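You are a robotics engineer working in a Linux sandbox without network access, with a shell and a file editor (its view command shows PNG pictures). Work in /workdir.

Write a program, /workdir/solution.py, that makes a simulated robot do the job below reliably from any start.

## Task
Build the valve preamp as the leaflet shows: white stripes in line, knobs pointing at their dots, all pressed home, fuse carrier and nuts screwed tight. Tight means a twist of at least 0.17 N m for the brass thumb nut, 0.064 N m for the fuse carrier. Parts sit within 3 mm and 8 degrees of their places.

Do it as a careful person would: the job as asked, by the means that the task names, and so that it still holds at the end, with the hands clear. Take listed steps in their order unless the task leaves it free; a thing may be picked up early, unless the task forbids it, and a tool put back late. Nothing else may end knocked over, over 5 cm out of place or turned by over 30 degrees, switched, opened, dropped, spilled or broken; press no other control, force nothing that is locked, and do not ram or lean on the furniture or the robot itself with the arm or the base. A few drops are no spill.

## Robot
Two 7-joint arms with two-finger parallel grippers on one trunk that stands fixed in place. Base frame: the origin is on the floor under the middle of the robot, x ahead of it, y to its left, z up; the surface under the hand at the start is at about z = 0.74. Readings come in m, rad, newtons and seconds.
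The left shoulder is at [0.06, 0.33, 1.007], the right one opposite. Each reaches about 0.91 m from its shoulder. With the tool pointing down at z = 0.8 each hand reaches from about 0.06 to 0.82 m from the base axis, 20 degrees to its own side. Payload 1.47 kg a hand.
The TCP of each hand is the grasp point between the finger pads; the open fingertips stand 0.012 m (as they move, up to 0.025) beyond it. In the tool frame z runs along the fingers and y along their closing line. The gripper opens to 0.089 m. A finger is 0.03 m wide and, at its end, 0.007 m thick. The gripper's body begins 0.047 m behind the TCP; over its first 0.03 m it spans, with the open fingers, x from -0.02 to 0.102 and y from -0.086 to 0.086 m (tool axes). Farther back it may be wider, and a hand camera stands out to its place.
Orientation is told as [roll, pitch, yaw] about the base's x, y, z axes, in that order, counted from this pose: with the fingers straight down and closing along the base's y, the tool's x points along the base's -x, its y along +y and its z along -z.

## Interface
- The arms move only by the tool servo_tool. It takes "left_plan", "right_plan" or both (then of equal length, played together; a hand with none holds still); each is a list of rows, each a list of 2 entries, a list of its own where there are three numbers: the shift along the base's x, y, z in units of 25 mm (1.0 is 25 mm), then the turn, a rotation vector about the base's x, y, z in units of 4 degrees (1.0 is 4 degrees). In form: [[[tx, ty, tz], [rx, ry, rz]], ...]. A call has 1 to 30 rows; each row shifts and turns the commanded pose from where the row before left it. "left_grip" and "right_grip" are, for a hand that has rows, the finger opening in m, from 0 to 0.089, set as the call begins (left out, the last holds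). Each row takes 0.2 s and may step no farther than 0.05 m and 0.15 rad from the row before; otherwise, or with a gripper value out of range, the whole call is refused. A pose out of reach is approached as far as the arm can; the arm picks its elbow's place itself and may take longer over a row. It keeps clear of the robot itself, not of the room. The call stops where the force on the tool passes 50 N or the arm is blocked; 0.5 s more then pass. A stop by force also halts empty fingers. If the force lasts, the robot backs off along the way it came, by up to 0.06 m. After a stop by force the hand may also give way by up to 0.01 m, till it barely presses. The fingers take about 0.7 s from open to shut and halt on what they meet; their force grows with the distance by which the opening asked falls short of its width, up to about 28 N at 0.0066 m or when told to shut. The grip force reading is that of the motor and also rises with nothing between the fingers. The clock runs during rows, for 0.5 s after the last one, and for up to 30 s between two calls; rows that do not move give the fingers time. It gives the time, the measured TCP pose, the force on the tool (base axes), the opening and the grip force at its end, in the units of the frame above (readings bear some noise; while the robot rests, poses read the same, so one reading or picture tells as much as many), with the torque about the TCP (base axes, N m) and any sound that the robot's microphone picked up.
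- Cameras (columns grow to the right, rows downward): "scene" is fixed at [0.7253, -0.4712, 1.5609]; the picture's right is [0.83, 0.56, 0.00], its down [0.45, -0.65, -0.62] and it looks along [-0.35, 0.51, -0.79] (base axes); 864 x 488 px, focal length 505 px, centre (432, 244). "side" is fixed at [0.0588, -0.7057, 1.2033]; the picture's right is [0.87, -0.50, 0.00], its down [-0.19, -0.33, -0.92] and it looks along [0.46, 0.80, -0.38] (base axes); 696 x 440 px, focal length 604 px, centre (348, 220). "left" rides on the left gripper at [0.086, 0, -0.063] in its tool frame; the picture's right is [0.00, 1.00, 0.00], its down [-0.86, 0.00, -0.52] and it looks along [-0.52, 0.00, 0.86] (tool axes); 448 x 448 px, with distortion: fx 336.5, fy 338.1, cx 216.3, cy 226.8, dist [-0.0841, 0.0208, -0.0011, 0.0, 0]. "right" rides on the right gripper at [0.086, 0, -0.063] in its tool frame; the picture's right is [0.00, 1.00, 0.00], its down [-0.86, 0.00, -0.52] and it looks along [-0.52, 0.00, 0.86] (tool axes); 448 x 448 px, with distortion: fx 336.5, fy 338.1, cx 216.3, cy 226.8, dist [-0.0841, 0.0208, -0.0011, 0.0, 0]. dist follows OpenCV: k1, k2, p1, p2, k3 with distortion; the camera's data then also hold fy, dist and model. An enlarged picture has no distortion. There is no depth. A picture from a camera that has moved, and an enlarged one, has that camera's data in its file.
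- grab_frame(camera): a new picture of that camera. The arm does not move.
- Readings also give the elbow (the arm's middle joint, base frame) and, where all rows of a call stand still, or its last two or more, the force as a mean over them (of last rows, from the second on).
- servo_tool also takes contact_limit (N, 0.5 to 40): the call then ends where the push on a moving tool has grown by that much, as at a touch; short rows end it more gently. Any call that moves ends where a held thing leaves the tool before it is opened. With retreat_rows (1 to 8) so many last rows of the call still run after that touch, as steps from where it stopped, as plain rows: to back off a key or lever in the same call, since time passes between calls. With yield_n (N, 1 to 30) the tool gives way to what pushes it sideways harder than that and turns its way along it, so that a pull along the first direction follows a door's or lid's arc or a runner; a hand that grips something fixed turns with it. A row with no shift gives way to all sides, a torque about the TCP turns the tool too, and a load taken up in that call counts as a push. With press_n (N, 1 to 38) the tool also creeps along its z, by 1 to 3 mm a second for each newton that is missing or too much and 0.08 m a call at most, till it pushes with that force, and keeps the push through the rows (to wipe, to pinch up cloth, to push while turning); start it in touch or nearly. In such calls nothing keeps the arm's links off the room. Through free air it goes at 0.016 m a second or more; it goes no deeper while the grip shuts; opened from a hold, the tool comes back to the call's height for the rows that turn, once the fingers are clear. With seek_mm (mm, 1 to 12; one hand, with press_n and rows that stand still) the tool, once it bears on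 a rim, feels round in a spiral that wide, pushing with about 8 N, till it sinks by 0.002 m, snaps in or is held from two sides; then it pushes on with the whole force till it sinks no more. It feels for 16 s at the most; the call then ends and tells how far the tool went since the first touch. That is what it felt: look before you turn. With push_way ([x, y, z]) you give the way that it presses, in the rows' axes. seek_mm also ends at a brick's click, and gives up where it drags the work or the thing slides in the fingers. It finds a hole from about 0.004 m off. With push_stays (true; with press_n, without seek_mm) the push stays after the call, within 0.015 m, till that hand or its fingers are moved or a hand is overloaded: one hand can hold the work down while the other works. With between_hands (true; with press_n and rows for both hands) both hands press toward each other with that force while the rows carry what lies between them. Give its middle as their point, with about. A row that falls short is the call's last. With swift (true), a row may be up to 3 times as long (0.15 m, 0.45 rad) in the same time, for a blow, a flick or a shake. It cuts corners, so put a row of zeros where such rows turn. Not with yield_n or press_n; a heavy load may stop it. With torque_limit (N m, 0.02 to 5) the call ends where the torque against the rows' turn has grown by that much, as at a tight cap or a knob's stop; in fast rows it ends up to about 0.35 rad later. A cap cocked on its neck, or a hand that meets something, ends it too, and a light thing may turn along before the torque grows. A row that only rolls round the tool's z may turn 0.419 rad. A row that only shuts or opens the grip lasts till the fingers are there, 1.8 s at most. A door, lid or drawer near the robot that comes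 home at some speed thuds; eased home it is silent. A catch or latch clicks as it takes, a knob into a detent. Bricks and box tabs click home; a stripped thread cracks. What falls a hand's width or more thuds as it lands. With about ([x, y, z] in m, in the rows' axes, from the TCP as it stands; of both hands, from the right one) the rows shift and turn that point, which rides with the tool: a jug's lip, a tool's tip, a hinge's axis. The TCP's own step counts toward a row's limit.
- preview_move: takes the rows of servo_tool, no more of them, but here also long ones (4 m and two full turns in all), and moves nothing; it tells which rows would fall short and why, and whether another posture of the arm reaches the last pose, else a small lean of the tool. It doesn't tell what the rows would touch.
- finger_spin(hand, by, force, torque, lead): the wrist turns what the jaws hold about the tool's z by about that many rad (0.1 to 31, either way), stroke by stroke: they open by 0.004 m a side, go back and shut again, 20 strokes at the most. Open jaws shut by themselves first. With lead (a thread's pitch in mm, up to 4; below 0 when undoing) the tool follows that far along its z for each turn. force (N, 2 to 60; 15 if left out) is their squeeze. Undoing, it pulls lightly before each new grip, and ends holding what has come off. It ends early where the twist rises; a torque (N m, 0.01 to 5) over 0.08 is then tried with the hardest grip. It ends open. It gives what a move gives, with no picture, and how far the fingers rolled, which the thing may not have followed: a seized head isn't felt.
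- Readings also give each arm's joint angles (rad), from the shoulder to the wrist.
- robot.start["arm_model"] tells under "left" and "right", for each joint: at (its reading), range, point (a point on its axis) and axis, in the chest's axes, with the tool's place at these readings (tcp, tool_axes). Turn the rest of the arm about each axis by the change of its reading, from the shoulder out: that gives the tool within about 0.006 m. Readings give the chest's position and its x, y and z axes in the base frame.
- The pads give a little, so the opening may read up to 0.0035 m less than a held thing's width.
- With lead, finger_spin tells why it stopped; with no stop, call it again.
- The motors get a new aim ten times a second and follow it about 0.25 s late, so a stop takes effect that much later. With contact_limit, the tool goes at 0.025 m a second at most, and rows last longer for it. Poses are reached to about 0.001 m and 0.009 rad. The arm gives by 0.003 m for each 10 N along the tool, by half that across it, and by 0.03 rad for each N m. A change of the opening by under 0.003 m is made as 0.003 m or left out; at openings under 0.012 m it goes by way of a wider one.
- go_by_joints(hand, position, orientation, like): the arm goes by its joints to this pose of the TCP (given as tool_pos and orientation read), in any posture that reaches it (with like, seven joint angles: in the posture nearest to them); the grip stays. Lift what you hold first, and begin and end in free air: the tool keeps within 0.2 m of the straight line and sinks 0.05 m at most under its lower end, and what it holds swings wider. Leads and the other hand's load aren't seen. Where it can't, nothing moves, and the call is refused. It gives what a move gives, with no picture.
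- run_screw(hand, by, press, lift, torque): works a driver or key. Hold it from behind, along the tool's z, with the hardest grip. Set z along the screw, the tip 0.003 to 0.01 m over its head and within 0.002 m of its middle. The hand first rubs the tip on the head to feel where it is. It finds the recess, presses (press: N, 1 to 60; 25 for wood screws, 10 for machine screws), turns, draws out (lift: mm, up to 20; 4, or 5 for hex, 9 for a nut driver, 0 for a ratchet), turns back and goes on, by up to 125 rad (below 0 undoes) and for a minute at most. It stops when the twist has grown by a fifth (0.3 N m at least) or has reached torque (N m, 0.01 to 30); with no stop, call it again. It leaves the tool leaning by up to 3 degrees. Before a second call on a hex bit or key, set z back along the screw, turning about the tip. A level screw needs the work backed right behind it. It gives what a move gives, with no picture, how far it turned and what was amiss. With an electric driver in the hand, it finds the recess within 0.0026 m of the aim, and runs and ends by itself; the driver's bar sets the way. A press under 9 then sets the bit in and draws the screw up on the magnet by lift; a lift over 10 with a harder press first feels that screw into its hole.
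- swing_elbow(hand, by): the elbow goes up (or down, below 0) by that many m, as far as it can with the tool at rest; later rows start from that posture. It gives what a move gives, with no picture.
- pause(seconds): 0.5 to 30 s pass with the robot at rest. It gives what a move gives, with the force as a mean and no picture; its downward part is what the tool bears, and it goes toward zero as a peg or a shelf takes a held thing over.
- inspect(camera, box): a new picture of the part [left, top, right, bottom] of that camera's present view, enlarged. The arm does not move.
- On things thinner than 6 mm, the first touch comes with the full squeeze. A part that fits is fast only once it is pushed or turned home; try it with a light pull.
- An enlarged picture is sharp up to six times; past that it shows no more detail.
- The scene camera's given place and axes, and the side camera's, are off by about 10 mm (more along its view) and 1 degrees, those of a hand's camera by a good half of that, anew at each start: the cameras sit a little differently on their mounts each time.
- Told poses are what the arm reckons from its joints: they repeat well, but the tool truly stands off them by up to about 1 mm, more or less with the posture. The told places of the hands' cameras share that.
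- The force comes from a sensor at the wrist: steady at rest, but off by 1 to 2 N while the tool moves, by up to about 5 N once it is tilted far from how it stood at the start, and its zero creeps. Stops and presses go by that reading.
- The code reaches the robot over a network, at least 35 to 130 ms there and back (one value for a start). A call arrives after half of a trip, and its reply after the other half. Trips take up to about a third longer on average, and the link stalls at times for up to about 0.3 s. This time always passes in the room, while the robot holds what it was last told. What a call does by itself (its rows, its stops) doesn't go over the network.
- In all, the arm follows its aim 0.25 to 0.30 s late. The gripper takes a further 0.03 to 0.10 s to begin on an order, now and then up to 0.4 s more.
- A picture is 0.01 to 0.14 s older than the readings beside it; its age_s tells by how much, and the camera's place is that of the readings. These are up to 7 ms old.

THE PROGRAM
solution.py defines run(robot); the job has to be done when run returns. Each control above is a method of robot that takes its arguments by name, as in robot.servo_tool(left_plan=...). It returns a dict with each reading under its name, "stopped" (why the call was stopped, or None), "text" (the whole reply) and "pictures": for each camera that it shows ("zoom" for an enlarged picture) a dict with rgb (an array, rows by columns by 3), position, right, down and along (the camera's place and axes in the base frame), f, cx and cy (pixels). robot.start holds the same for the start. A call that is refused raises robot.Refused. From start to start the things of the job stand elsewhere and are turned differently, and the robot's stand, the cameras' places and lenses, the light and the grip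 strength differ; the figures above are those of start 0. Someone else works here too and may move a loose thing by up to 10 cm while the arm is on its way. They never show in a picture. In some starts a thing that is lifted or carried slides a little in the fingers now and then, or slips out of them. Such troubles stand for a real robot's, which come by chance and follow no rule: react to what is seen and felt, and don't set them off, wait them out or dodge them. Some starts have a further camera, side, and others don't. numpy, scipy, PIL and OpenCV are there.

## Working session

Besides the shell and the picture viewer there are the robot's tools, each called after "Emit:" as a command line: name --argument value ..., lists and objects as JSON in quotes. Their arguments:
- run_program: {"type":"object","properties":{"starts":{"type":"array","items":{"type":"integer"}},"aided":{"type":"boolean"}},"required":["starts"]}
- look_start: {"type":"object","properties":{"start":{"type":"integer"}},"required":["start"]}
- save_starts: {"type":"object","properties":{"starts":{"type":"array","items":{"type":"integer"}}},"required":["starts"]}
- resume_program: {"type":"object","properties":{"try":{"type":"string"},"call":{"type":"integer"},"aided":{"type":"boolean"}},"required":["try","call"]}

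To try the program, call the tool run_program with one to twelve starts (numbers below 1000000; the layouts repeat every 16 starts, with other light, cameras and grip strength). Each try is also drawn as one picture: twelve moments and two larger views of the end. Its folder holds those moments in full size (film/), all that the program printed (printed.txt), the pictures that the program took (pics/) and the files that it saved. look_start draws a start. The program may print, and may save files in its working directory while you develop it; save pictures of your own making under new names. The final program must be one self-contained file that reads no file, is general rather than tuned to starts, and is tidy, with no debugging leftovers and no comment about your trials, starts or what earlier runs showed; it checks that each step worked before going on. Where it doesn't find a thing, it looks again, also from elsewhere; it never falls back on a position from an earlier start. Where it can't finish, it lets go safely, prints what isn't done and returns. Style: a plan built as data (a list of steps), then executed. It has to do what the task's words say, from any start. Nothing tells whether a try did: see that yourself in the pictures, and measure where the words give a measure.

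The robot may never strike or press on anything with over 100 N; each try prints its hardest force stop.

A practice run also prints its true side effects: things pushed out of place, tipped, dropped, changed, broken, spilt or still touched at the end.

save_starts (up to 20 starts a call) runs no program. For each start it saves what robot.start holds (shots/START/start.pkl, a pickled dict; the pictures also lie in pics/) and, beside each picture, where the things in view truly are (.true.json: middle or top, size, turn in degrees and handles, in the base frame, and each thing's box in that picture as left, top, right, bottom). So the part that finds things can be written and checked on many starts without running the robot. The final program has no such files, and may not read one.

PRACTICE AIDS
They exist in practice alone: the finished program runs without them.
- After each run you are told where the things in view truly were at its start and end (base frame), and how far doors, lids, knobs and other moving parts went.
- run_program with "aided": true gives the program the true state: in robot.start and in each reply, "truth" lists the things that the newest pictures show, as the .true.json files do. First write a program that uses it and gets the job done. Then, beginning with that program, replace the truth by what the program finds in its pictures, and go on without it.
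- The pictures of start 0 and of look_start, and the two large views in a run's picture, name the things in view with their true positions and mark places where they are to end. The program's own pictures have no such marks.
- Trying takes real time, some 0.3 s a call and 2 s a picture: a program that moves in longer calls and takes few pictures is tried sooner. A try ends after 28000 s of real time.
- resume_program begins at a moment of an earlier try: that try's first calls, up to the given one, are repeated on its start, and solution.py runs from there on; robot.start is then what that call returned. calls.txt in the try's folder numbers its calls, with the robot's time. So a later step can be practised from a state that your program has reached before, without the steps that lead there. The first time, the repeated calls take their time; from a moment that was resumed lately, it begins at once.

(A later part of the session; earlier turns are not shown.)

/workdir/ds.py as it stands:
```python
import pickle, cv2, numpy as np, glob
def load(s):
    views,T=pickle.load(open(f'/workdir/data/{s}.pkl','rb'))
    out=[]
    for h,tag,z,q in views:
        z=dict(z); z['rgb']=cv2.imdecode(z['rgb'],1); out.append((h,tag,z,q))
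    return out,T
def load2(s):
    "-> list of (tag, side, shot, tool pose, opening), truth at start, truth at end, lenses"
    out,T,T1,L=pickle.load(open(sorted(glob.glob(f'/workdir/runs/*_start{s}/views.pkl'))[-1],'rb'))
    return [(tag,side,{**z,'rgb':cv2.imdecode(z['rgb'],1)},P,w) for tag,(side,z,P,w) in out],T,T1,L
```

```bash
cd /workdir; cat src/j_job.py; cat dev/mc.py dev/mcv.py
```

```text
# ---------------------------------------------------------------- the job

@dataclass
class Step:
    """A part, the place of its foot on the chassis (mm), and how it goes home: pushed with a force (N)
    till it snaps in, or screwed down a thread (mm) till it takes a twist (N m). It first meets what
    takes it lead mm above its place, and needs the push for the last stiff mm. free_round tells
    that the hand has room to turn all round it."""
    name: str
    kind: str
    place: tuple
    lead: float = 20
    stiff: float = 0.0
    push: float = 0.0
    thread: float = 0.0
    twist: float = 0.0
    free_round: bool = False

    @property
    def home(self):
        return frame(p=np.array(self.place) * MM)


PLAN = [
    Step('valve V1', 'small valve', (-70, 58, 51), stiff=5, push=25),
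    Step('valve V2', 'small valve', (0, 58, 51), stiff=5, push=25),
    Step('valve V3', 'large valve', (70, 58, 51), stiff=5, push=25),
    Step('can over V1', 'can', (-70, 58, 51), lead=83, stiff=5, push=20),
    Step('can over V2', 'can', (0, 58, 51), lead=83, stiff=5, push=20),
    Step('capacitor C1', 'capacitor', (-25, 0, 52), stiff=5, push=25),
    Step('capacitor C2', 'capacitor', (40, 0, 52), stiff=5, push=25),
    Step('transformer T1', 'transformer', (-90, 0, 51), stiff=5, push=25),
    Step('fuse carrier F1', 'fuse carrier', (100, 0, 53), thread=3, twist=0.064),
    Step('knob GAIN', 'red knob', (-100, -58, 53), stiff=3, push=25),
    Step('knob TONE', 'blue knob', (-45, -58, 53), stiff=3, push=25),
    Step('knob LEVEL', 'yellow knob', (10, -58, 53), stiff=3, push=25),
    Step('valve guard', 'guard', (0, 58, 146)),
    Step('left thumb nut', 'nut', (-122, 58, 154), thread=6, twist=0.17, free_round=True),
    Step('right thumb nut', 'nut', (122, 58, 154), thread=6, twist=0.17, free_round=True)]

MOST_MOVES = 12
HOLE_SEARCH = [np.vstack([np.zeros(3), ring(0, 0, 0, 1.4 * MM, 6)[:, :3]]),
               ring(0, 0, 0, 2.4 * MM, 11)[:, :3], ring(0, 0, 0, 3.5 * MM, 14)[:, :3]]
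STROKE_STEP = 8 * DEG
SPIN_TRAVEL = 4 * MM
SEATED = 0.045
TWIST_MARGIN = 0.035


class Builder:
    """Carries out the steps."""

    def __init__(self, robot):
        self.link = Link(robot)
        self.hands = [Hand(self.link, side) for side in ('left', 'right')]
        self.observer = Observer(self.hands)
        self.scene = self.observer.scene
        self.carrying = None
        self.up_to_date = False

    def carry_out(self, step):
        """Makes moves till the step's part is home; False if it can't be brought there."""
        for hand in self.hands:
            hand.failed_at.clear()
        for _ in range(MOST_MOVES):
            try:
                self.clear_hands()
                if not self.up_to_date:
                    self.observer.survey()
                    self.up_to_date = True
                if self.part_of(step) is None:
                    self.advance(step)
                if self.part_of(step) is not None:
                    if step.twist:
                        self.screw(step, self.part_of(step))
                    return True
            except Trouble as trouble:
                print(f'{step.name}: {trouble}')
                self.up_to_date = False
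        return False

    def part_of(self, step):
        """The part that is in the step's place, or None."""
        return next((part for part in self.scene.fitted
                     if part.kind.name == step.kind and np.allclose(part.pose, step.home)), None)

    def clear_hands(self):
        """Sets down what is held, and parks the arms."""
        if self.carrying:
            self.put_back(self.carrying)
        for hand in self.hands:
            hand.park(self.observer.room)

    def put_back(self, move):
        """Sets the held part down in a place that suits the way it sits in the fingers."""
        hand, part = move.hand, move.part
        try:
            hand.rise(HOVER)
            if hand.opening > 0.004:
                held = self.observer.held_pose(hand, part, inverse(move.grip.frame))
                planner = Planner([hand], self.scene, part, [replace(move.grip, frame=inverse(held))])
                way_down = planner.way_down(move.pick @ inverse(move.grip.frame))
                if way_down is None:
                    raise Trouble(f'there is no place for the {part.kind.name}')
                hand.load = way_down.load
                self.set_down(way_down)
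        except Trouble as trouble:
            print(trouble)
            if hand.opening > 0.004:
                self.lower_blindly(hand, self.scene.room(without=part))
        self.let_go(move)

    def lower_blindly(self, hand, room):
        """Lowers what the hand holds over a free spot of the mat, till it touches."""
        ways = (route(hand.arm, hand.joints, hand.pose, frame(hand.pose[:3, :3], place + 0.14 * UP), hand.balls, room)
                for place, _ in free_spots(self.scene.bench, room, 6))
        for way in filter(None, ways):
            hand.play(way[0])
            break
        hand.play(straight(hand.pose, moved(hand.pose, (TABLE - hand.pose[2, 3]) * UP), 0.01), contact_limit=3)

    def let_go(self, move):
        self.carrying, move.hand.load = None, move.hand.load[:0]
        move.hand.grip(move.grip.opening)
        move.hand.rise(HOVER)

    def advance(self, step):
        """Makes one move toward the step's goal."""
        kind, scene = KINDS[step.kind], self.scene
        goal = Rest(moved(scene.chassis @ step.home, step.thread * MM * UP))
        parts = sorted((part for part in scene.loose if part.kind is kind),
                       key=lambda part: (not part.upright, distance(part.middle, goal.pose[:3, 3])))
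        if not parts:
            raise Trouble(f'no {kind.name} is to be seen')
        move = self.plan_move(parts, goal)
        move.hand.failed_at.append(move.pick)
        self.pick(move)
        move.hand.failed_at[-1] = move.put
        if move.rest is goal:
            self.fit_in(move, step)
        else:
            self.set_down(move)
            self.let_go(move)
        move.hand.failed_at.pop()

    def plan_move(self, parts, goal):
        """A move for one of these parts, or else one that gives it room, by moving it or a neighbour."""
        scene = self.scene
        for part in parts:
            self.observer.study(part)
            move = Planner(self.hands, scene, part).next_move(goal)
            if move:
                return move
        if not any(hand.failed_at for hand in self.hands):
            for part in parts:
                for other in sorted(scene.loose, key=lambda other: distance(other.middle, part.middle)):
                    if distance(other.middle, part.middle) < 0.11 and other.kind.shape is not GUARD:
                        self.observer.study(other)
                        move = Planner(self.hands, scene, other).move_aside(part)
                        if move:
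                            return move
        for hand in self.hands:
            hand.failed_at.clear()
        raise Trouble(f'there is no way to take the {parts[0].kind.name}')

    def pick(self, move):
        hand, part, room = move.hand, move.part, self.scene.room(without=move.part)
        opening = next((wide for wide in np.minimum(move.grip.opening + np.array([0.012, 0.006]), FULL_OPENING)
                        if not room.lift(move.pick, finger_balls(wide), 3 * MM)), move.grip.opening)
        hand.grip(opening)
        hand.travel(moved(move.pick, HOVER * UP), self.scene.room(), rest=2)
        move.pick = self.observer.check_before_pick(hand, part) @ inverse(squared(part)) @ move.pick
        hand.settle(moved(move.pick, HOVER * UP))
        if hand.feel(move.pick, 4) and hand.pose[2, 3] > move.pick[2, 3] + 1.5 * MM:
            hand.rise(HOVER)
            raise Trouble(f'the fingers met something on their way to the {part.kind.name}')
        hand.settle(move.pick)
        hand.grip(0)
        if not -4 * MM < hand.opening - move.grip.width < 3 * MM:
            hand.grip(opening)
            hand.rise(HOVER)
            raise Trouble(f'the {part.kind.name} was not gripped as planned')
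        self.carrying, hand.load = move, move.load
        hand.rise(HOVER)

    def carry(self, move, shape, base, rise):
        """Brings the part over its rest on the chassis or the mat (shape, at base) and lines it up by sight.
        Gives the tool's pose for the part at the rest, and the base's pose as seen."""
        hand, part, room = move.hand, move.part, self.scene.room(without=move.part)
        hand.travel(moved(move.put, rise * UP), room, rest=2)
        if hand.opening < move.grip.width - 4 * MM:
            raise Trouble(f'the {part.kind.name} slipped out of the fingers')
        planned = inverse(move.grip.frame)
        held = self.observer.held_pose(hand, part, planned)
        seen, score = self.observer.check_before_put(hand, shape, base, move.rest.pose[:3, 3], part)
        if shape is CHASSIS_DETAIL and score < 0.5:
            raise Trouble('the chassis has moved')
        target = moved(move.put @ planned, (move.rest.pose[2, 3] - (move.put @ planned)[2, 3]) * UP)
        put = seen @ inverse(base) @ target @ inverse(held)
        if room.lift(put, move.grip.balls, 0) > move.rest.drop + 4 * MM or hand.arm.spare_reach(put) < 0:
            raise Trouble(f'the {part.kind.name} has shifted in the fingers')
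        return put, seen

    def set_down(self, move):
        """Lowers the part onto the mat, or into a hole, which it feels for in ever wider rings."""
        hand, kind, rest = move.hand, move.part.kind, move.rest
        depth = kind.spigot * rest.in_hole
        for offsets in HOLE_SEARCH if rest.in_hole else [np.zeros((1, 3))]:
            put, _ = self.carry(move, BENCH, self.scene.bench, depth + 0.02)
            drop = self.scene.room(without=move.part).lift(put, move.grip.balls, LEAST_GAP)
            for aim in moved(put, offsets):
                hand.settle(moved(aim, max(depth + 0.005, drop) * UP))
                hand.feel(moved(aim, (drop if drop else -3 * MM) * UP), 2.5, 0.002)
                if hand.pose[2, 3] - put[2, 3] < max(drop + MM, depth - 6 * MM, 4 * MM):
                    move.part.pose = rest.pose
                    return
                hand.move(straight(hand.pose, moved(hand.pose, 0.005 * UP)))
        raise Trouble(f'the {kind.name} would not go down')

    def fit_in(self, move, step):
        """Lowers the part into its place, feeling for the way in, pushes it home and lets it go."""
        hand, part, link = move.hand, move.part, self.link
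        put, self.scene.chassis = self.carry(move, CHASSIS_DETAIL, self.scene.chassis, (step.lead + 15) * MM)
        hand.settle(moved(put, (step.lead + 3) * MM * UP))
        part.pose, link.snapped = self.scene.chassis @ step.home, False
        entered = put[2, 3] + step.stiff * MM + 2.5 * MM
        hand.feel(moved(put, -3 * MM * UP), 7 if step.push else 3, 0.003)
        if hand.pose[2, 3] > entered and not link.snapped:
            hand.play(rest=3, press_n=10 if step.push else 8, seek_mm=3.5, push_way=DOWN)
        if hand.pose[2, 3] > entered + 0.5 * MM and not link.snapped:
            raise Trouble(f'the {step.kind} would not go in')
        if step.push:
            hand.push(step.push, max(hand.pose[2, 3] - put[2, 3], 0) + 2 * MM)
        self.let_go(move)
        if step.push and not link.snapped:
            self.press_top(hand, part, put)
        if part.kind.mark is not None:
            error = self.observer.mark_error(hand, part)
            if abs(error) > MARK_PLAY + part.refitted * DEG:
                print(f'{step.name}: its mark is {error / DEG:.0f} degrees off; fitting it anew')
                part.refitted += 1
                return
        self.scene.loose.remove(part)
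        self.scene.fitted.append(Part(part.kind, step.home))

    def press_top(self, hand, part, like):
        """Pushes a part home with the shut fingertips, with the tool turned like this."""
        R, top = like[:3, :3], point(part.pose, 0, 0, part.kind.shape.length)
        lowest = [-(PAD_HALF_WIDTH - 2 * MM) * np.sign(R[2, 0]) * (abs(R[2, 0]) > 0.1), 0, tip_depth(0)]
        pose = frame(R, top - R @ lowest)
        if self.scene.room(without=part).lift(pose, hand_balls(0), LEAST_GAP):
            raise Trouble(f'there is no room to push the {part.kind.name} home')
        hand.travel(moved(pose, 0.02 * UP), self.scene.room())
        hand.grip(0)
        hand.feel(moved(pose, -4 * MM * UP), 3)
        for force in (26, 36):
            if not self.link.snapped:
                hand.push(force, 8 * MM)
        hand.rise(HOVER)
        if not self.link.snapped:
            raise Trouble(f'the {part.kind.name} did not snap in')

    def plan_strokes(self, part):
        """The hand and the tool's poses for the longest clockwise stroke that there is room for."""
        shape, room = part.kind.shape, self.scene.room(without=part)
        seat = self.scene.chassis @ part.pose
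        low = shape.drums[shape.main, 0]
        strokes = []
        for slant in np.array([0, -15, 15, -30, 30]) * DEG:
            grip = grip_at(slanted(slant), [0.02 * np.sin(slant), 0, low + 2.5 * MM + PAD_HALF_WIDTH * abs(np.sin(slant))],
                           2 * shape.radius, 0)
            poses = seat @ frame(about_z(-np.arange(90) * STROKE_STEP)) @ grip.frame
            clear = room.lift(poses, grip.balls, LEAST_GAP) + room.lift(moved(poses, 0.01 * UP), grip.balls, 4 * MM) == 0
            for hand in self.hands:
                free = clear & (hand.arm.spare_reach(moved(poses, (HOVER + SPIN_TRAVEL) * UP)) > 0.008)
                for first in range(45):
                    for count in range(np.cumprod(free[first:first + 25]).sum(), 4, -5):
                        strokes.append((12 / count + 6 * abs(slant) + distance(hand.arm.shoulder, seat[:3, 3]),
                                        hand, grip, poses[first:first + count]))
        for _, hand, grip, poses in sorted(strokes, key=lambda stroke: stroke[0]):
            hover = moved(poses[0], (HOVER + SPIN_TRAVEL) * UP)
            way = route(hand.arm, hand.joints, hand.pose, hover, hand_balls(grip.opening), self.scene.room())
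            if way and hand.arm.follow(way[1], poses, room) is not None:
                return hand, grip, poses
        raise Trouble(f'there is no room to turn the {part.kind.name}')

    def screw(self, step, part):
        """Takes the part from above and screws it tight."""
        self.clear_hands()
        hand, grip, stroke = self.plan_strokes(part)
        spinning = step.free_round and tilt_of(stroke[0]) < DEG
        start = moved(stroke[0], SPIN_TRAVEL * spinning * UP)
        hand.grip(grip.opening + 0.002)
        hand.travel(moved(start, HOVER * UP), self.scene.room())
        try:
            if hand.feel(start, 4):
                raise Trouble(f'the fingers met something on their way to the {step.kind}')
            hand.settle(start)
            hand.grip(grip.width - 3 * MM)
            if abs(hand.opening - grip.width) > 2.5 * MM:
                self.scene.fitted.remove(part)
                raise Trouble(f'the {step.kind} is not in its place')
            if not (self.spin_tight(step, hand) if spinning else self.stroke_tight(step, hand, grip, stroke)):
                raise Trouble(f'the {step.kind} does not come tight')
        finally:
            hand.grip(grip.opening)
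            hand.rise(HOVER)

    def spin_tight(self, step, hand):
        """Spins the gripped part down its thread; True once it has taken the twist in two grips running."""
        height, taken = hand.pose[2, 3], 0
        for _ in range(7):
            reply = self.link.call('finger_spin', hand=hand.side, by=31, force=20, torque=1.4 * step.twist, lead=1)
            slip = re.search(r'at about ([\d.]+) N m', reply['stopped'] or '')
            twisted = 'torque asked' in (reply['stopped'] or '') or slip and float(slip[1]) > step.twist + TWIST_MARGIN
            rolled = float(re.search(r'fingers rolled: (-?[\d.]+)', reply['text'])[1])
            if twisted and taken and (slip or rolled < 0.6):
                return True
            taken = twisted
            hand.settle(moved(hand.pose, (height - hand.pose[2, 3]) * UP))
        return False

    def stroke_tight(self, step, hand, grip, stroke):
        """Turns the part stroke by stroke, with a grip no harder than it needs; True once it has twice taken the twist."""
        squeeze, twists, turned = 3 * MM, [0, 0], 0
        while min(twists[-2:]) < step.twist + TWIST_MARGIN:
            if turned > (step.thread + 5) * 2 * np.pi or sum(twist > SEATED for twist in twists) > 12:
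                return np.median(twists[-5:]) > step.twist
            way = stroke[:5] if twists[-1] > SEATED else stroke
            hand.twist(-np.arange(1, len(way)) * STROKE_STEP, grip.width - squeeze)
            drift, loaded = hand.pose[:3, 3] - way[-1, :3, 3], hand.torque
            hand.grip(grip.opening)
            twists.append(loaded - hand.torque)
            turned += (len(way) - 1) * STROKE_STEP
            if SEATED < twists[-1] < step.twist + TWIST_MARGIN:
                squeeze += 2 * MM
            stroke = moved(stroke, np.clip(drift, -1.5 * MM, 1.5 * MM) * [0.6, 0.6, 0])
            hand.move(stroke[len(way) - 1::-1])
        return True

    def build(self, steps):
        """Carries out the steps in their order; gives those that are not done."""
        done = 0
        while done < len(steps) and self.carry_out(steps[done]):
            done += 1
        try:
            self.clear_hands()
        except Trouble as trouble:
            print(trouble)
        return steps[done:]


def run(robot):
    undone = Builder(robot).build(PLAN)
    print('Not done: ' + ', '.join(step.name for step in undone) if undone else 'The preamp is built.')
"mc.py lo hi [wild]: random layouts, planner only"
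from lab import *
class FakeRobot:
    def __init__(s,n): s.start=pickle.load(open(f'/workdir/shots/{n}/start.pkl','rb'))
def text(m):
    return '%s:%s t%d>%d w%d c%.1f%s'%(m.part.kind.name[:5],m.hand.side[0],tilt_of(m.pick)/DEG+.5,tilt_of(m.put)/DEG+.5,m.grip.width/MM,m.grip.cost,' hole' if m.rest.in_hole else ' lie' if abs(m.rest.pose[2,2])<.5 else ' inv' if m.rest.pose[2,2]<0 else '')
def layout(seed,wild):
    rng=np.random.default_rng(seed); U=rng.uniform
    B=level(U(.43,.645),U(-.13,.13),MAT,U(-95,-83)*DEG)
    C=B@level(0,0,0,0)
    if U()<.25: C=B@level(U(-.03,.025),U(-.04,.01),0,U(-5,5)*DEG+np.pi*(U()<.7))
    sc=Scene(B,C,[],[Part(KINDS['guard'],np.eye(4))][:0])
    sc.loose.append(Part(KINDS['guard'],B@level(.36,0,.010,np.pi/2)))
    def rack(k,x,y,top): sc.loose.append(Part(KINDS[k],B@level(x*MM,y*MM,top*MM-KINDS[k].spigot,U(0,6.28))))
    def drop(k,xr,yr,tilt):
        kind=KINDS[k]; sh=kind.shape
        for _ in range(300):
            room=sc.room(); p=point(B,U(*xr)*MM,U(*yr)*MM,0); z=float(room.height(p[None])[0])
            if z>MAT+.001: continue
            R=about_z(U(0,6.28))@rotation([0,tilt*DEG,0])
            mid=p*[1,1,0]+(z+(sh.radius if tilt==90 else sh.length/2))*UP
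            T=frame(R,mid-R@(sh.length/2*UP))
            if room.overlap(apply(T,sh.skin)+.0015*UP,.001).max()==0: sc.loose.append(Part(kind,T)); return
        drop(k,(xr[0]-20,xr[1]+20),(yr[0]-20,yr[1]+20),tilt)
    later=[]
    for k,y,p in(('small valve',-40,.5),('large valve',30,.3*wild),('small valve',100,.4)):
        if U()<p: later.append((k,(-300,-160),(y-65,y+40),90))
        else: rack(k,-220,y,16)
    for y in(-40,30):
        if U()<.3*wild: later.append(('capacitor',(160,300),(y-60,y+60),90))
        else: rack('capacitor',220,y,24)
    for a in later: drop(*a)
    if U()<.12: rack('fuse carrier',220,-110,24)
    else: drop('fuse carrier',(110,270),(-195,-80),90 if U()<.85 else 180)
    odd=lambda: rng.choice([0,90,180],p=[.9-.3*wild,.08+.2*wild,.02+.1*wild])
    for k,y in(('red knob',-40),('blue knob',45),('yellow knob',-130)):
        t=odd(); drop(k,(225,315) if t==0 or U()<.5 else (225,440),(y-50,y+45),t)
    for y in(-120,-35): drop('nut',(-365,-250),(y-45,y+45),odd() if wild else 0)
    drop('transformer',*(((-370,-260),(-140,210)) if U()<.5 else ((-260,0),(-165,-120))),90)
    for _ in range(2): drop('can',(-378,-245),(-160,210),90)
    return sc
def builder(seed,sc):
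    b=Builder(FakeRobot(seed%16)); b.scene=b.observer.scene=sc; rng=np.random.default_rng(seed+1000); truth={}
    rd=dict(b.link.readings); b.link.readings=rd
    for h in b.hands:
        rd[h.side+'_joint angles']=HOME_POSTURE; rd[h.side+'_tool_pos']=h.home[:3,3]; rd[h.side+'_orientation']=[0,0,yaw_and_lean(h.home)[0]]
    def study(p):
        T=truth.setdefault(p,p.pose); m=point(T,*p.kind.shape.middle)
        R=rotation(rng.normal(0,.3*DEG if abs(T[2,2])>.9 else 1*DEG,3))
        p.pose=frame(R,m+rng.normal(0,.25*MM,3))@moved(T,-m); p.marked=p.kind.mark is not None and p.upright
    b.observer.study=study
    return b,truth,rng
def play(seed,wild,only=None):
    sc=layout(seed,wild); b,truth,rng=builder(seed,sc); out=[]; total=0
    for step in PLAN:
        kind=KINDS[step.kind]; o=[]; ok=False; t=time.time(); fails=0
        for i in range(MOST_MOVES):
            goal=Rest(moved(sc.chassis@step.home,step.thread*MM*UP))
            parts=sorted((p for p in sc.loose if p.kind is kind),key=lambda p:(not p.upright,distance(p.middle,goal.pose[:3,3])))
            if only and step.name!=only: m=None; ok=True; break
            try: m=b.plan_move(parts,goal)
            except Trouble as e:
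                o.append('X'); fails+=1
                if fails==3: break
                continue
            o.append(text(m)); total+=1
            if m.rest is goal: ok=True; break
            P=m.put@inverse(m.pick)@squared(m.part); P[2,3]=m.rest.pose[2,3]
            if not m.rest.in_hole: P=moved(P,np.r_[rng.normal(0,.001,2),0])
            m.part.pose=truth[m.part]=P
        part=m.part if ok and m else parts[0]
        if not ok:
            o.append('FAIL %s'%np.round(point(inverse(sc.bench),*part.middle)*1e3)); pickle.dump((seed,step.name,sc.bench,sc.chassis,[(p.kind.name,truth.get(p,p.pose)) for p in sc.loose],[(p.kind.name,p.pose) for p in sc.fitted]),open(f'/workdir/data/mcfail_{wild}_{seed}_{PLAN.index(step)}.pkl','wb'))
        sc.loose.remove(part); sc.fitted.append(Part(kind,step.home))
        if step.twist and not only:
            try: h,g,s=b.plan_strokes(sc.fitted[-1]); o+=['strokes t%d n%d'%(tilt_of(s[0])/DEG+.5,len(s))]*int(len(s)<10 or tilt_of(s[0])>DEG)
            except Trouble: o.append('FAIL strokes')
        if len(o)>3 or any(x[0] in 'XF' or 'strokes' in x for x in o) or only==step.name: out.append('   %s: %s %.0fs'%(step.name,' | '.join(o),time.time()-t))
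    print('seed',seed,'bench %.2f %.2f'%tuple(sc.bench[:2,3]),'flip' if sc.chassis[1,0]>0 else '','moves',total,*['\n'+x for x in out],flush=True)
if __name__=='__main__':
    for seed in range(int(sys.argv[1]),int(sys.argv[2])): play(seed,int(sys.argv[3]) if len(sys.argv)>3 else 0,*sys.argv[4:])
"mcv.py: draws the failed cases and tries them again"
from mc import *
def load(f):
    seed,name,B,C,loose,fitted=pickle.load(open(f,'rb')); sc=Scene(B,C,[Part(KINDS[k],P) for k,P in loose],[Part(KINDS[k],P) for k,P in fitted]); return seed,next(s for s in PLAN if s.name==name),sc
def picture(sc,part,r=.1):
    c=part.middle; xs=np.arange(-r,r,.0005); P=grid(c[0]-xs,c[1]-xs,[0]); h=sc.room().height(P).reshape(len(xs),-1)
    return cv2.applyColorMap(np.clip((h-TABLE)*2200,0,255).astype(np.uint8),cv2.COLORMAP_TURBO)
if __name__=='__main__':
  ims=[]
  for f in sorted(glob.glob('/workdir/data/mcfail_*'+(sys.argv[1] if len(sys.argv)>1 else '')+'*.pkl')):
    seed,step,sc=load(f); b,truth,rng=builder(seed,sc); part=next(p for p in sc.loose if p.kind.name==step.kind)
    ims.append(picture(sc,part)); P=Planner(b.hands,sc,part); t=time.time()
    goal=Rest(moved(sc.chassis@step.home,step.thread*MM*UP)); o=[]
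    for i in range(8):
        try: m=b.plan_move([part],goal)
        except Trouble: o.append('X'); break
        o.append(text(m))
        if m.rest is goal: break
        Q=m.put@inverse(m.pick)@squared(m.part); Q[2,3]=m.rest.pose[2,3]; m.part.pose=truth[m.part]=Q
    print(os.path.basename(f),step.name,'picks',np.isfinite(P.picks).sum(),o,'%.0fs'%(time.time()-t),flush=True)
  mont(ims,4,'/workdir/v/a.png',.8)
```

```bash
cd /workdir/dev; export OMP_NUM_THREADS=1 OPENBLAS_NUM_THREADS=1; cat lab.py | head -30; python mcv.py; cat ../src/e_shapes.py
```

```text
"dev harness: loads src modules in one namespace and builds Views from the datasets"
import sys,glob,os,pickle,time; sys.path[:0]=['/workdir','/workdir/dev']
import ds; from mont import mont
TABLE=0.74; MAT=0.752
for f in sorted(glob.glob('/workdir/src/*.py')): exec(compile(open(f).read(),f,'exec'),globals())
np.set_printoptions(precision=2,suppress=True,linewidth=220)
class FakeHand:
    def __init__(s,side): s.side=side; s.mount_error=np.zeros(7)
def dataset(s,cal=True,tags=None):
    V,T,T1,L=ds.load2(s); H={k:FakeHand(k) for k in('left','right')}; out={}; C=None
    if cal and os.path.exists(f'/workdir/data/cal{s}.pkl'):
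        C,H['left'].mount_error,H['right'].mount_error=pickle.load(open(f'/workdir/data/cal{s}.pkl','rb'))
    for tag,side,z,P,w in V:
        if tags is not None and tag not in tags: continue
        h=H[side]; h.pose=P; h.opening=w; v=View(z,h); v.rgb=z['rgb']; out.setdefault(tag,[]).append(v)
    return out,T,H,C,T1
def draw(v,shape,T,room=None,im=None,col=(0,255,255),r=1):
    im=(np.clip(v.image**2*1.0,0,1)**.75*255).astype(np.uint8)[...,::-1].copy() if im is None else im
    for u in v.trace(shape,T,room)[1]: cv2.circle(im,tuple(np.round(u*16).astype(int)),r*10,col,-1,cv2.LINE_AA,4)
    return im
def plane(v,T,xr,yr,res):
    X,Y=np.meshgrid(np.arange(xr[0],xr[1],res),np.arange(yr[1],yr[0],-res)); uv=v.project(apply(T,np.stack([X,Y,0*X],-1).reshape(-1,3)).reshape(X.shape+(3,))).astype(np.float32)
    return cv2.remap(v.rgb,uv,None,cv2.INTER_CUBIC)[...,::-1].copy()
STARTS=[s for s in range(16,32) if glob.glob(f'/workdir/runs/*_start{s}/views.pkl')]
def shape_of(name):
    for k,v in (('small v',SMALL_VALVE),('large v',LARGE_VALVE),('transformer',TRANSFORMER),('screening',CAN),('capacitor',CAPACITOR),('fuse',FUSE),('nut',NUT),*[(c+' pointer',KNOBS[c]) for c in KNOBS]):
        if k in name: return v
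def bench_of(T):
    a,b=np.array(T[4]['centre']),np.array(T[9]['centre']); yaw=np.arctan2(*(b-a)[1::-1]); B=level(*(a+b)[:2]/2,.752,yaw); return moved(B,-.03*B[:3,1])
def gt(s): return pickle.load(open(f'/workdir/data/gt{s}.pkl','rb'))
mcfail_0_14_8.pkl fuse carrier F1 picks 70 ['fuse :r t1>0 w19 c2.2 lie', 'fuse :r t54>38 w19 c2.7 hole', 'fuse :r t0>0 w19 c1.6'] 10s
mcfail_0_34_8.pkl fuse carrier F1 picks 0 ['X'] 3s
mcfail_1_126_2.pkl valve V3 picks 0 ['X'] 1s


# ---------------------------------------------------------------- shapes (measures in mm)

def ring(x, y, z, radius, count):
    """Points and tangents of a level circle."""
    angle = (np.arange(count) + 0.5) * 2 * np.pi / count
    outward = np.c_[np.cos(angle), np.sin(angle), 0 * angle]
    return np.c_[np.array([x, y, z]) + radius * outward, np.cross(UP, outward)]


def line(a, b, count):
    return np.c_[np.linspace(a, b, 2 * count + 1)[1::2], np.tile(unit(np.subtract(b, a)), (count, 1))]


def rectangle(x0, x1, y0, y1, z, spacing):
    corners = np.array([[x0, y0, z], [x1, y0, z], [x1, y1, z], [x0, y1, z], [x0, y0, z]], float)
    return np.vstack([line(a, b, int(distance(a, b) / spacing) + 2) for a, b in zip(corners, corners[1:])])


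class Flat:
    """A thing known by lines on its upper side."""

    def __init__(self, *lines):
        lines = np.vstack(lines)
        self.points, self.tangents = lines[:, :3] * MM, lines[:, 3:]
        self.middle = np.median(self.points[:, 2]) * UP

    def outline(self, eye):
        leading = np.shape(eye)[:-1] + self.points.shape
        return np.broadcast_to(self.points, leading), np.broadcast_to(self.tangents, leading), np.ones(leading[:-1], bool)

    def patches(self, eye):
        return np.zeros(np.shape(eye)[:-1] + (0, 3)), np.zeros(0, int), np.zeros(np.shape(eye)[:-1] + (0,), bool)


class Strip(Flat):
    """A level strip; as with a turned part, length is its extent along z and radius half its width."""

    def __init__(self, half_span, radius, length, *lines):
        super().__init__(rectangle(-half_span, half_span, -radius, radius, length, 12), *lines)
        self.half_span, self.radius, self.length = half_span * MM, radius * MM, length * MM
        self.skin = grid(np.linspace(-half_span, half_span, 19), [-radius, 0, radius], [0, length]) * MM

    def prisms(self, T):
        return [prism(T, self.half_span, self.radius, T[2, 3] + self.length)]


class Turned:
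    """A part made of drums (low, high, radius, colour) along its z, from its foot up.

    rings are further circles (z, radius) on it, and dome is a bulb (z, radius, height) on its top.
    """

    def __init__(self, drums, rings=(), dome=None):
        self.drums = np.array([drum[:3] for drum in drums]) * MM
        self.colours = [drum[3] for drum in drums]
        self.dome = None if dome is None else np.array(dome) * MM
        self.length = self.drums[-1, 1] if dome is None else self.dome[0] + self.dome[2]
        self.radius = self.drums[:, 2].max()
        bulk = [(high - low) * radius * (colour != 'glass') for low, high, radius, colour in drums]
        self.main = int(np.argmax(bulk))
        self.middle = UP * self.drums[self.main, :2].mean()
        self.rims = Flat(*[ring(0, 0, z, radius, int(6 + radius)) for z, radius in rings])
        self.flanks = np.array([(z, radius) for low, high, radius in self.drums
                                for z in np.linspace(low, high, 2 * int((high - low) / 0.005) + 1)[1::2]])
        self.solid = self.drums.copy()
        self.solid[-1, 1] = self.length
        self.skin = np.vstack([ring(0, 0, z, radius, 10)[:, :3] for low, high, radius in self.solid
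                               for z in np.linspace(low, high, 3)])

    def prisms(self, T):
        upright, lying, yaw = abs(T[2, 2]), np.hypot(*T[:2, 2]), np.arctan2(T[1, 2], T[0, 2])
        prisms = []
        for low, high, radius in self.solid:
            centre, half = point(T, 0, 0, (low + high) / 2), (high - low) / 2
            prisms.append(prism(level(*centre, yaw), half * lying, radius * (1 - upright),
                                centre[2] + half * upright + radius * lying, radius * upright))
        return prisms

    def hides(self, points, eye, drums):
        """Which points are behind one of the drums."""
        ray = eye[..., None, :] - points
        nearest = -np.sum(points[..., :2] * ray[..., :2], -1) / (np.sum(ray[..., :2] ** 2, -1) + 1e-12)
        hidden = np.zeros(points.shape[:-1], bool)
        for low, high, radius in drums:
            a, b = ((z - points[..., 2]) / (ray[..., 2] + 1e-12) for z in (low + 0.1 * MM, high - 0.1 * MM))
            leave = np.maximum(a, b)
            t = np.clip(nearest, np.maximum(np.minimum(a, b), 0), leave)[..., None]
            hidden |= (leave > 0) & (distance(points[..., :2], -t * ray[..., :2]) < radius - 0.45 * MM)
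        return hidden

    def outline(self, eye):
        """Points and tangents of the edges, and which of them show, for eyes in the part's frame."""
        points, tangents, _ = ([piece] for piece in self.rims.outline(eye))
        z, radius = self.flanks.T
        bearing = np.arctan2(eye[..., 1:2], eye[..., :1])
        spread = np.arccos(np.minimum(radius / (np.hypot(eye[..., :1], eye[..., 1:2]) + 1e-9), 1))
        for angle in (bearing - spread, bearing + spread):
            points.append(np.stack([radius * np.cos(angle), radius * np.sin(angle), z + 0 * angle], -1))
            tangents.append(np.broadcast_to(UP, points[-1].shape))
        if self.dome is not None:
            centre, scale = self.dome[0] * UP, self.dome[[1, 1, 2]]
            circle, turn = ring(0, 0, 0, 1, 24), np.swapaxes(swing(UP, unit((eye - centre) / scale)), -1, -2)
            points.append(circle[:, :3] @ turn * scale + centre)
            tangents.append(unit(circle[:, 3:] @ turn * scale))
        points, tangents = np.concatenate(points, -2), np.concatenate(tangents, -2)
        seen = ~self.hides(points, eye, self.drums[[colour != 'glass' for colour in self.colours]])
        if self.dome is not None:
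            seen[..., -24:] &= points[..., -24:, 2] > self.dome[0] - MM
        return points, tangents, seen

    def patches(self, eye):
        """Points within the coloured drums, their colours, and which of them no other drum hides."""
        points, colours, seen = [], [], []
        for k, ((low, high, radius), colour) in enumerate(zip(self.drums, self.colours)):
            if colour != 'glass' and (high - low) * radius > 60 * MM ** 2:
                count = 3 + int((high - low) * radius / (30 * MM ** 2)) // 2
                angle = 2.4 * np.arange(count)
                inside = np.c_[0.45 * radius * np.c_[np.cos(angle), np.sin(angle)],
                               np.linspace(low, high, 2 * count + 1)[1::2]]
                points.append(np.broadcast_to(inside, np.shape(eye)[:-1] + inside.shape))
                colours += [COLOURS.index(colour)] * count
                others = [drum for drum, other in zip(self.drums, self.colours) if other != colour and drum[2] > 5 * MM]
                seen.append(~self.hides(points[-1], eye, others))
        return np.concatenate(points, -2), np.array(colours), np.concatenate(seen, -1)


OCTAL_BASE = [(0, 13, 3.7, 'dark'), (13, 28.6, 15.5, 'dark')]
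OCTAL_RINGS = [(0, 3.2), (13, 15.4), (28.6, 15.3)]
SMALL_VALVE = Turned(OCTAL_BASE + [(29, 63, 13.7, 'glass')], OCTAL_RINGS + [(59.7, 11), (63.5, 13)], (63, 13.6, 10.3))
LARGE_VALVE = Turned(OCTAL_BASE + [(32, 79, 16.4, 'glass')], OCTAL_RINGS + [(75.7, 13.5), (79.5, 15.6)], (79, 16.3, 10.3))
TRANSFORMER = Turned([OCTAL_BASE[0], (13, 21, 15.4, 'dark'), (23, 57, 17, 'red'), (57, 59, 15.1, 'red')],
                     [(0, 3.2), (13, 15.3), (21, 15.3), (23, 17), (57, 17), (59, 15.1)])
CAN = Turned([(0, 82.7, 18.8, 'white')], [(0, 18.7), (12, 18.8), (70.3, 18.8), (82.7, 18.4), (83, 5.5), (0, 17.5)])
CAN_TOP = Flat(ring(0, 0, 83, 18.4, 24), ring(0, 0, 83, 5.5, 24))
CAPACITOR = Turned([(0, 10, 4, 'dark'), (11.5, 52, 15, 'blue'), (52, 54, 11.2, 'white')], [(11.5, 14.8), (52, 15), (54, 11.2)])
FUSE = Turned([(0, 21, 3.2, 'white'), (21, 37.6, 9.5, 'dark')], [(0, 2.6), (5.5, 3.2), (21, 3.2), (21, 9.5), (37.6, 9)])
NUT = Turned([(0.6, 15, 12.5, 'yellow'), (15, 16, 11.5, 'yellow')], [(0.6, 12.5), (15, 12.5), (16, 11.5), (0, 3.2)])
KNOBS = {colour: Turned([(0.6, 17.8, 12.5, colour), (17.8, 18.8, 11.5, colour)], [(0.6, 12.5), (17.8, 12.5), (0, 3.4)])
         for colour in ('red', 'blue', 'yellow')}

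OCTAL_SOCKETS = [(-70, 58), (0, 58), (70, 58), (-90, 0)]
CHASSIS_LINES = [
    *[ring(x, y, 64, 16.3, 20) for x, y in OCTAL_SOCKETS],
    *[ring(x, 0, 62, 14.7, 20) for x in (-25, 40)],
    ring(100, 0, 74, 8.8, 12),
    rectangle(59, 119.2, -78, -45.6, 54.3, 8),
    rectangle(-139.4, 139.4, -94.6, 94.6, 49, 20)]
CHASSIS = Flat(*CHASSIS_LINES)
CHASSIS_DETAIL = Flat(
    *CHASSIS_LINES,
    *[ring(x + dx, y + dy, 64, 1.4, 5) for x, y in OCTAL_SOCKETS for dx, dy in ring(0, 0, 0, 8.75, 8)[:, :2]],
    *[ring(x, 0, 62, 4.6, 10) for x in (-25, 40)],
    *[ring(x, -39, 50, 1.4, 6) for x in (-100, -45, 10)],
    ring(100, 0, 74, 4, 10))
GUARD = Strip(136, 20, 8, *[ring(x, 0, 8, 4, 8) for x in (-122, 122)],
              *[line((x + dx, -13, 8.5), (x + dx, 13, 8.5), 2) for x in range(-96, 97, 12) for dx in (-2.35, 2.35)])

# The mat with what is fixed on it: two racks (x, y, half length, top) and the leaflet's stand.
RACKS = [(-220, -5, 135, 16), (220, -40, 100, 24)]
RACK_HOLES = [(-220, y, 16) for y in (-110, -40, 30, 100)] + [(220, y, 24) for y in (-110, -40, 30)]
BENCH = Flat(rectangle(-397, 397, -167, 357, 0, 25), line((-210, 160, 3), (210, 160, 3), 20),
             *[rectangle(x - 25, x + 25, y - half, y + half, top, 12) for x, y, half, top in RACKS])
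```

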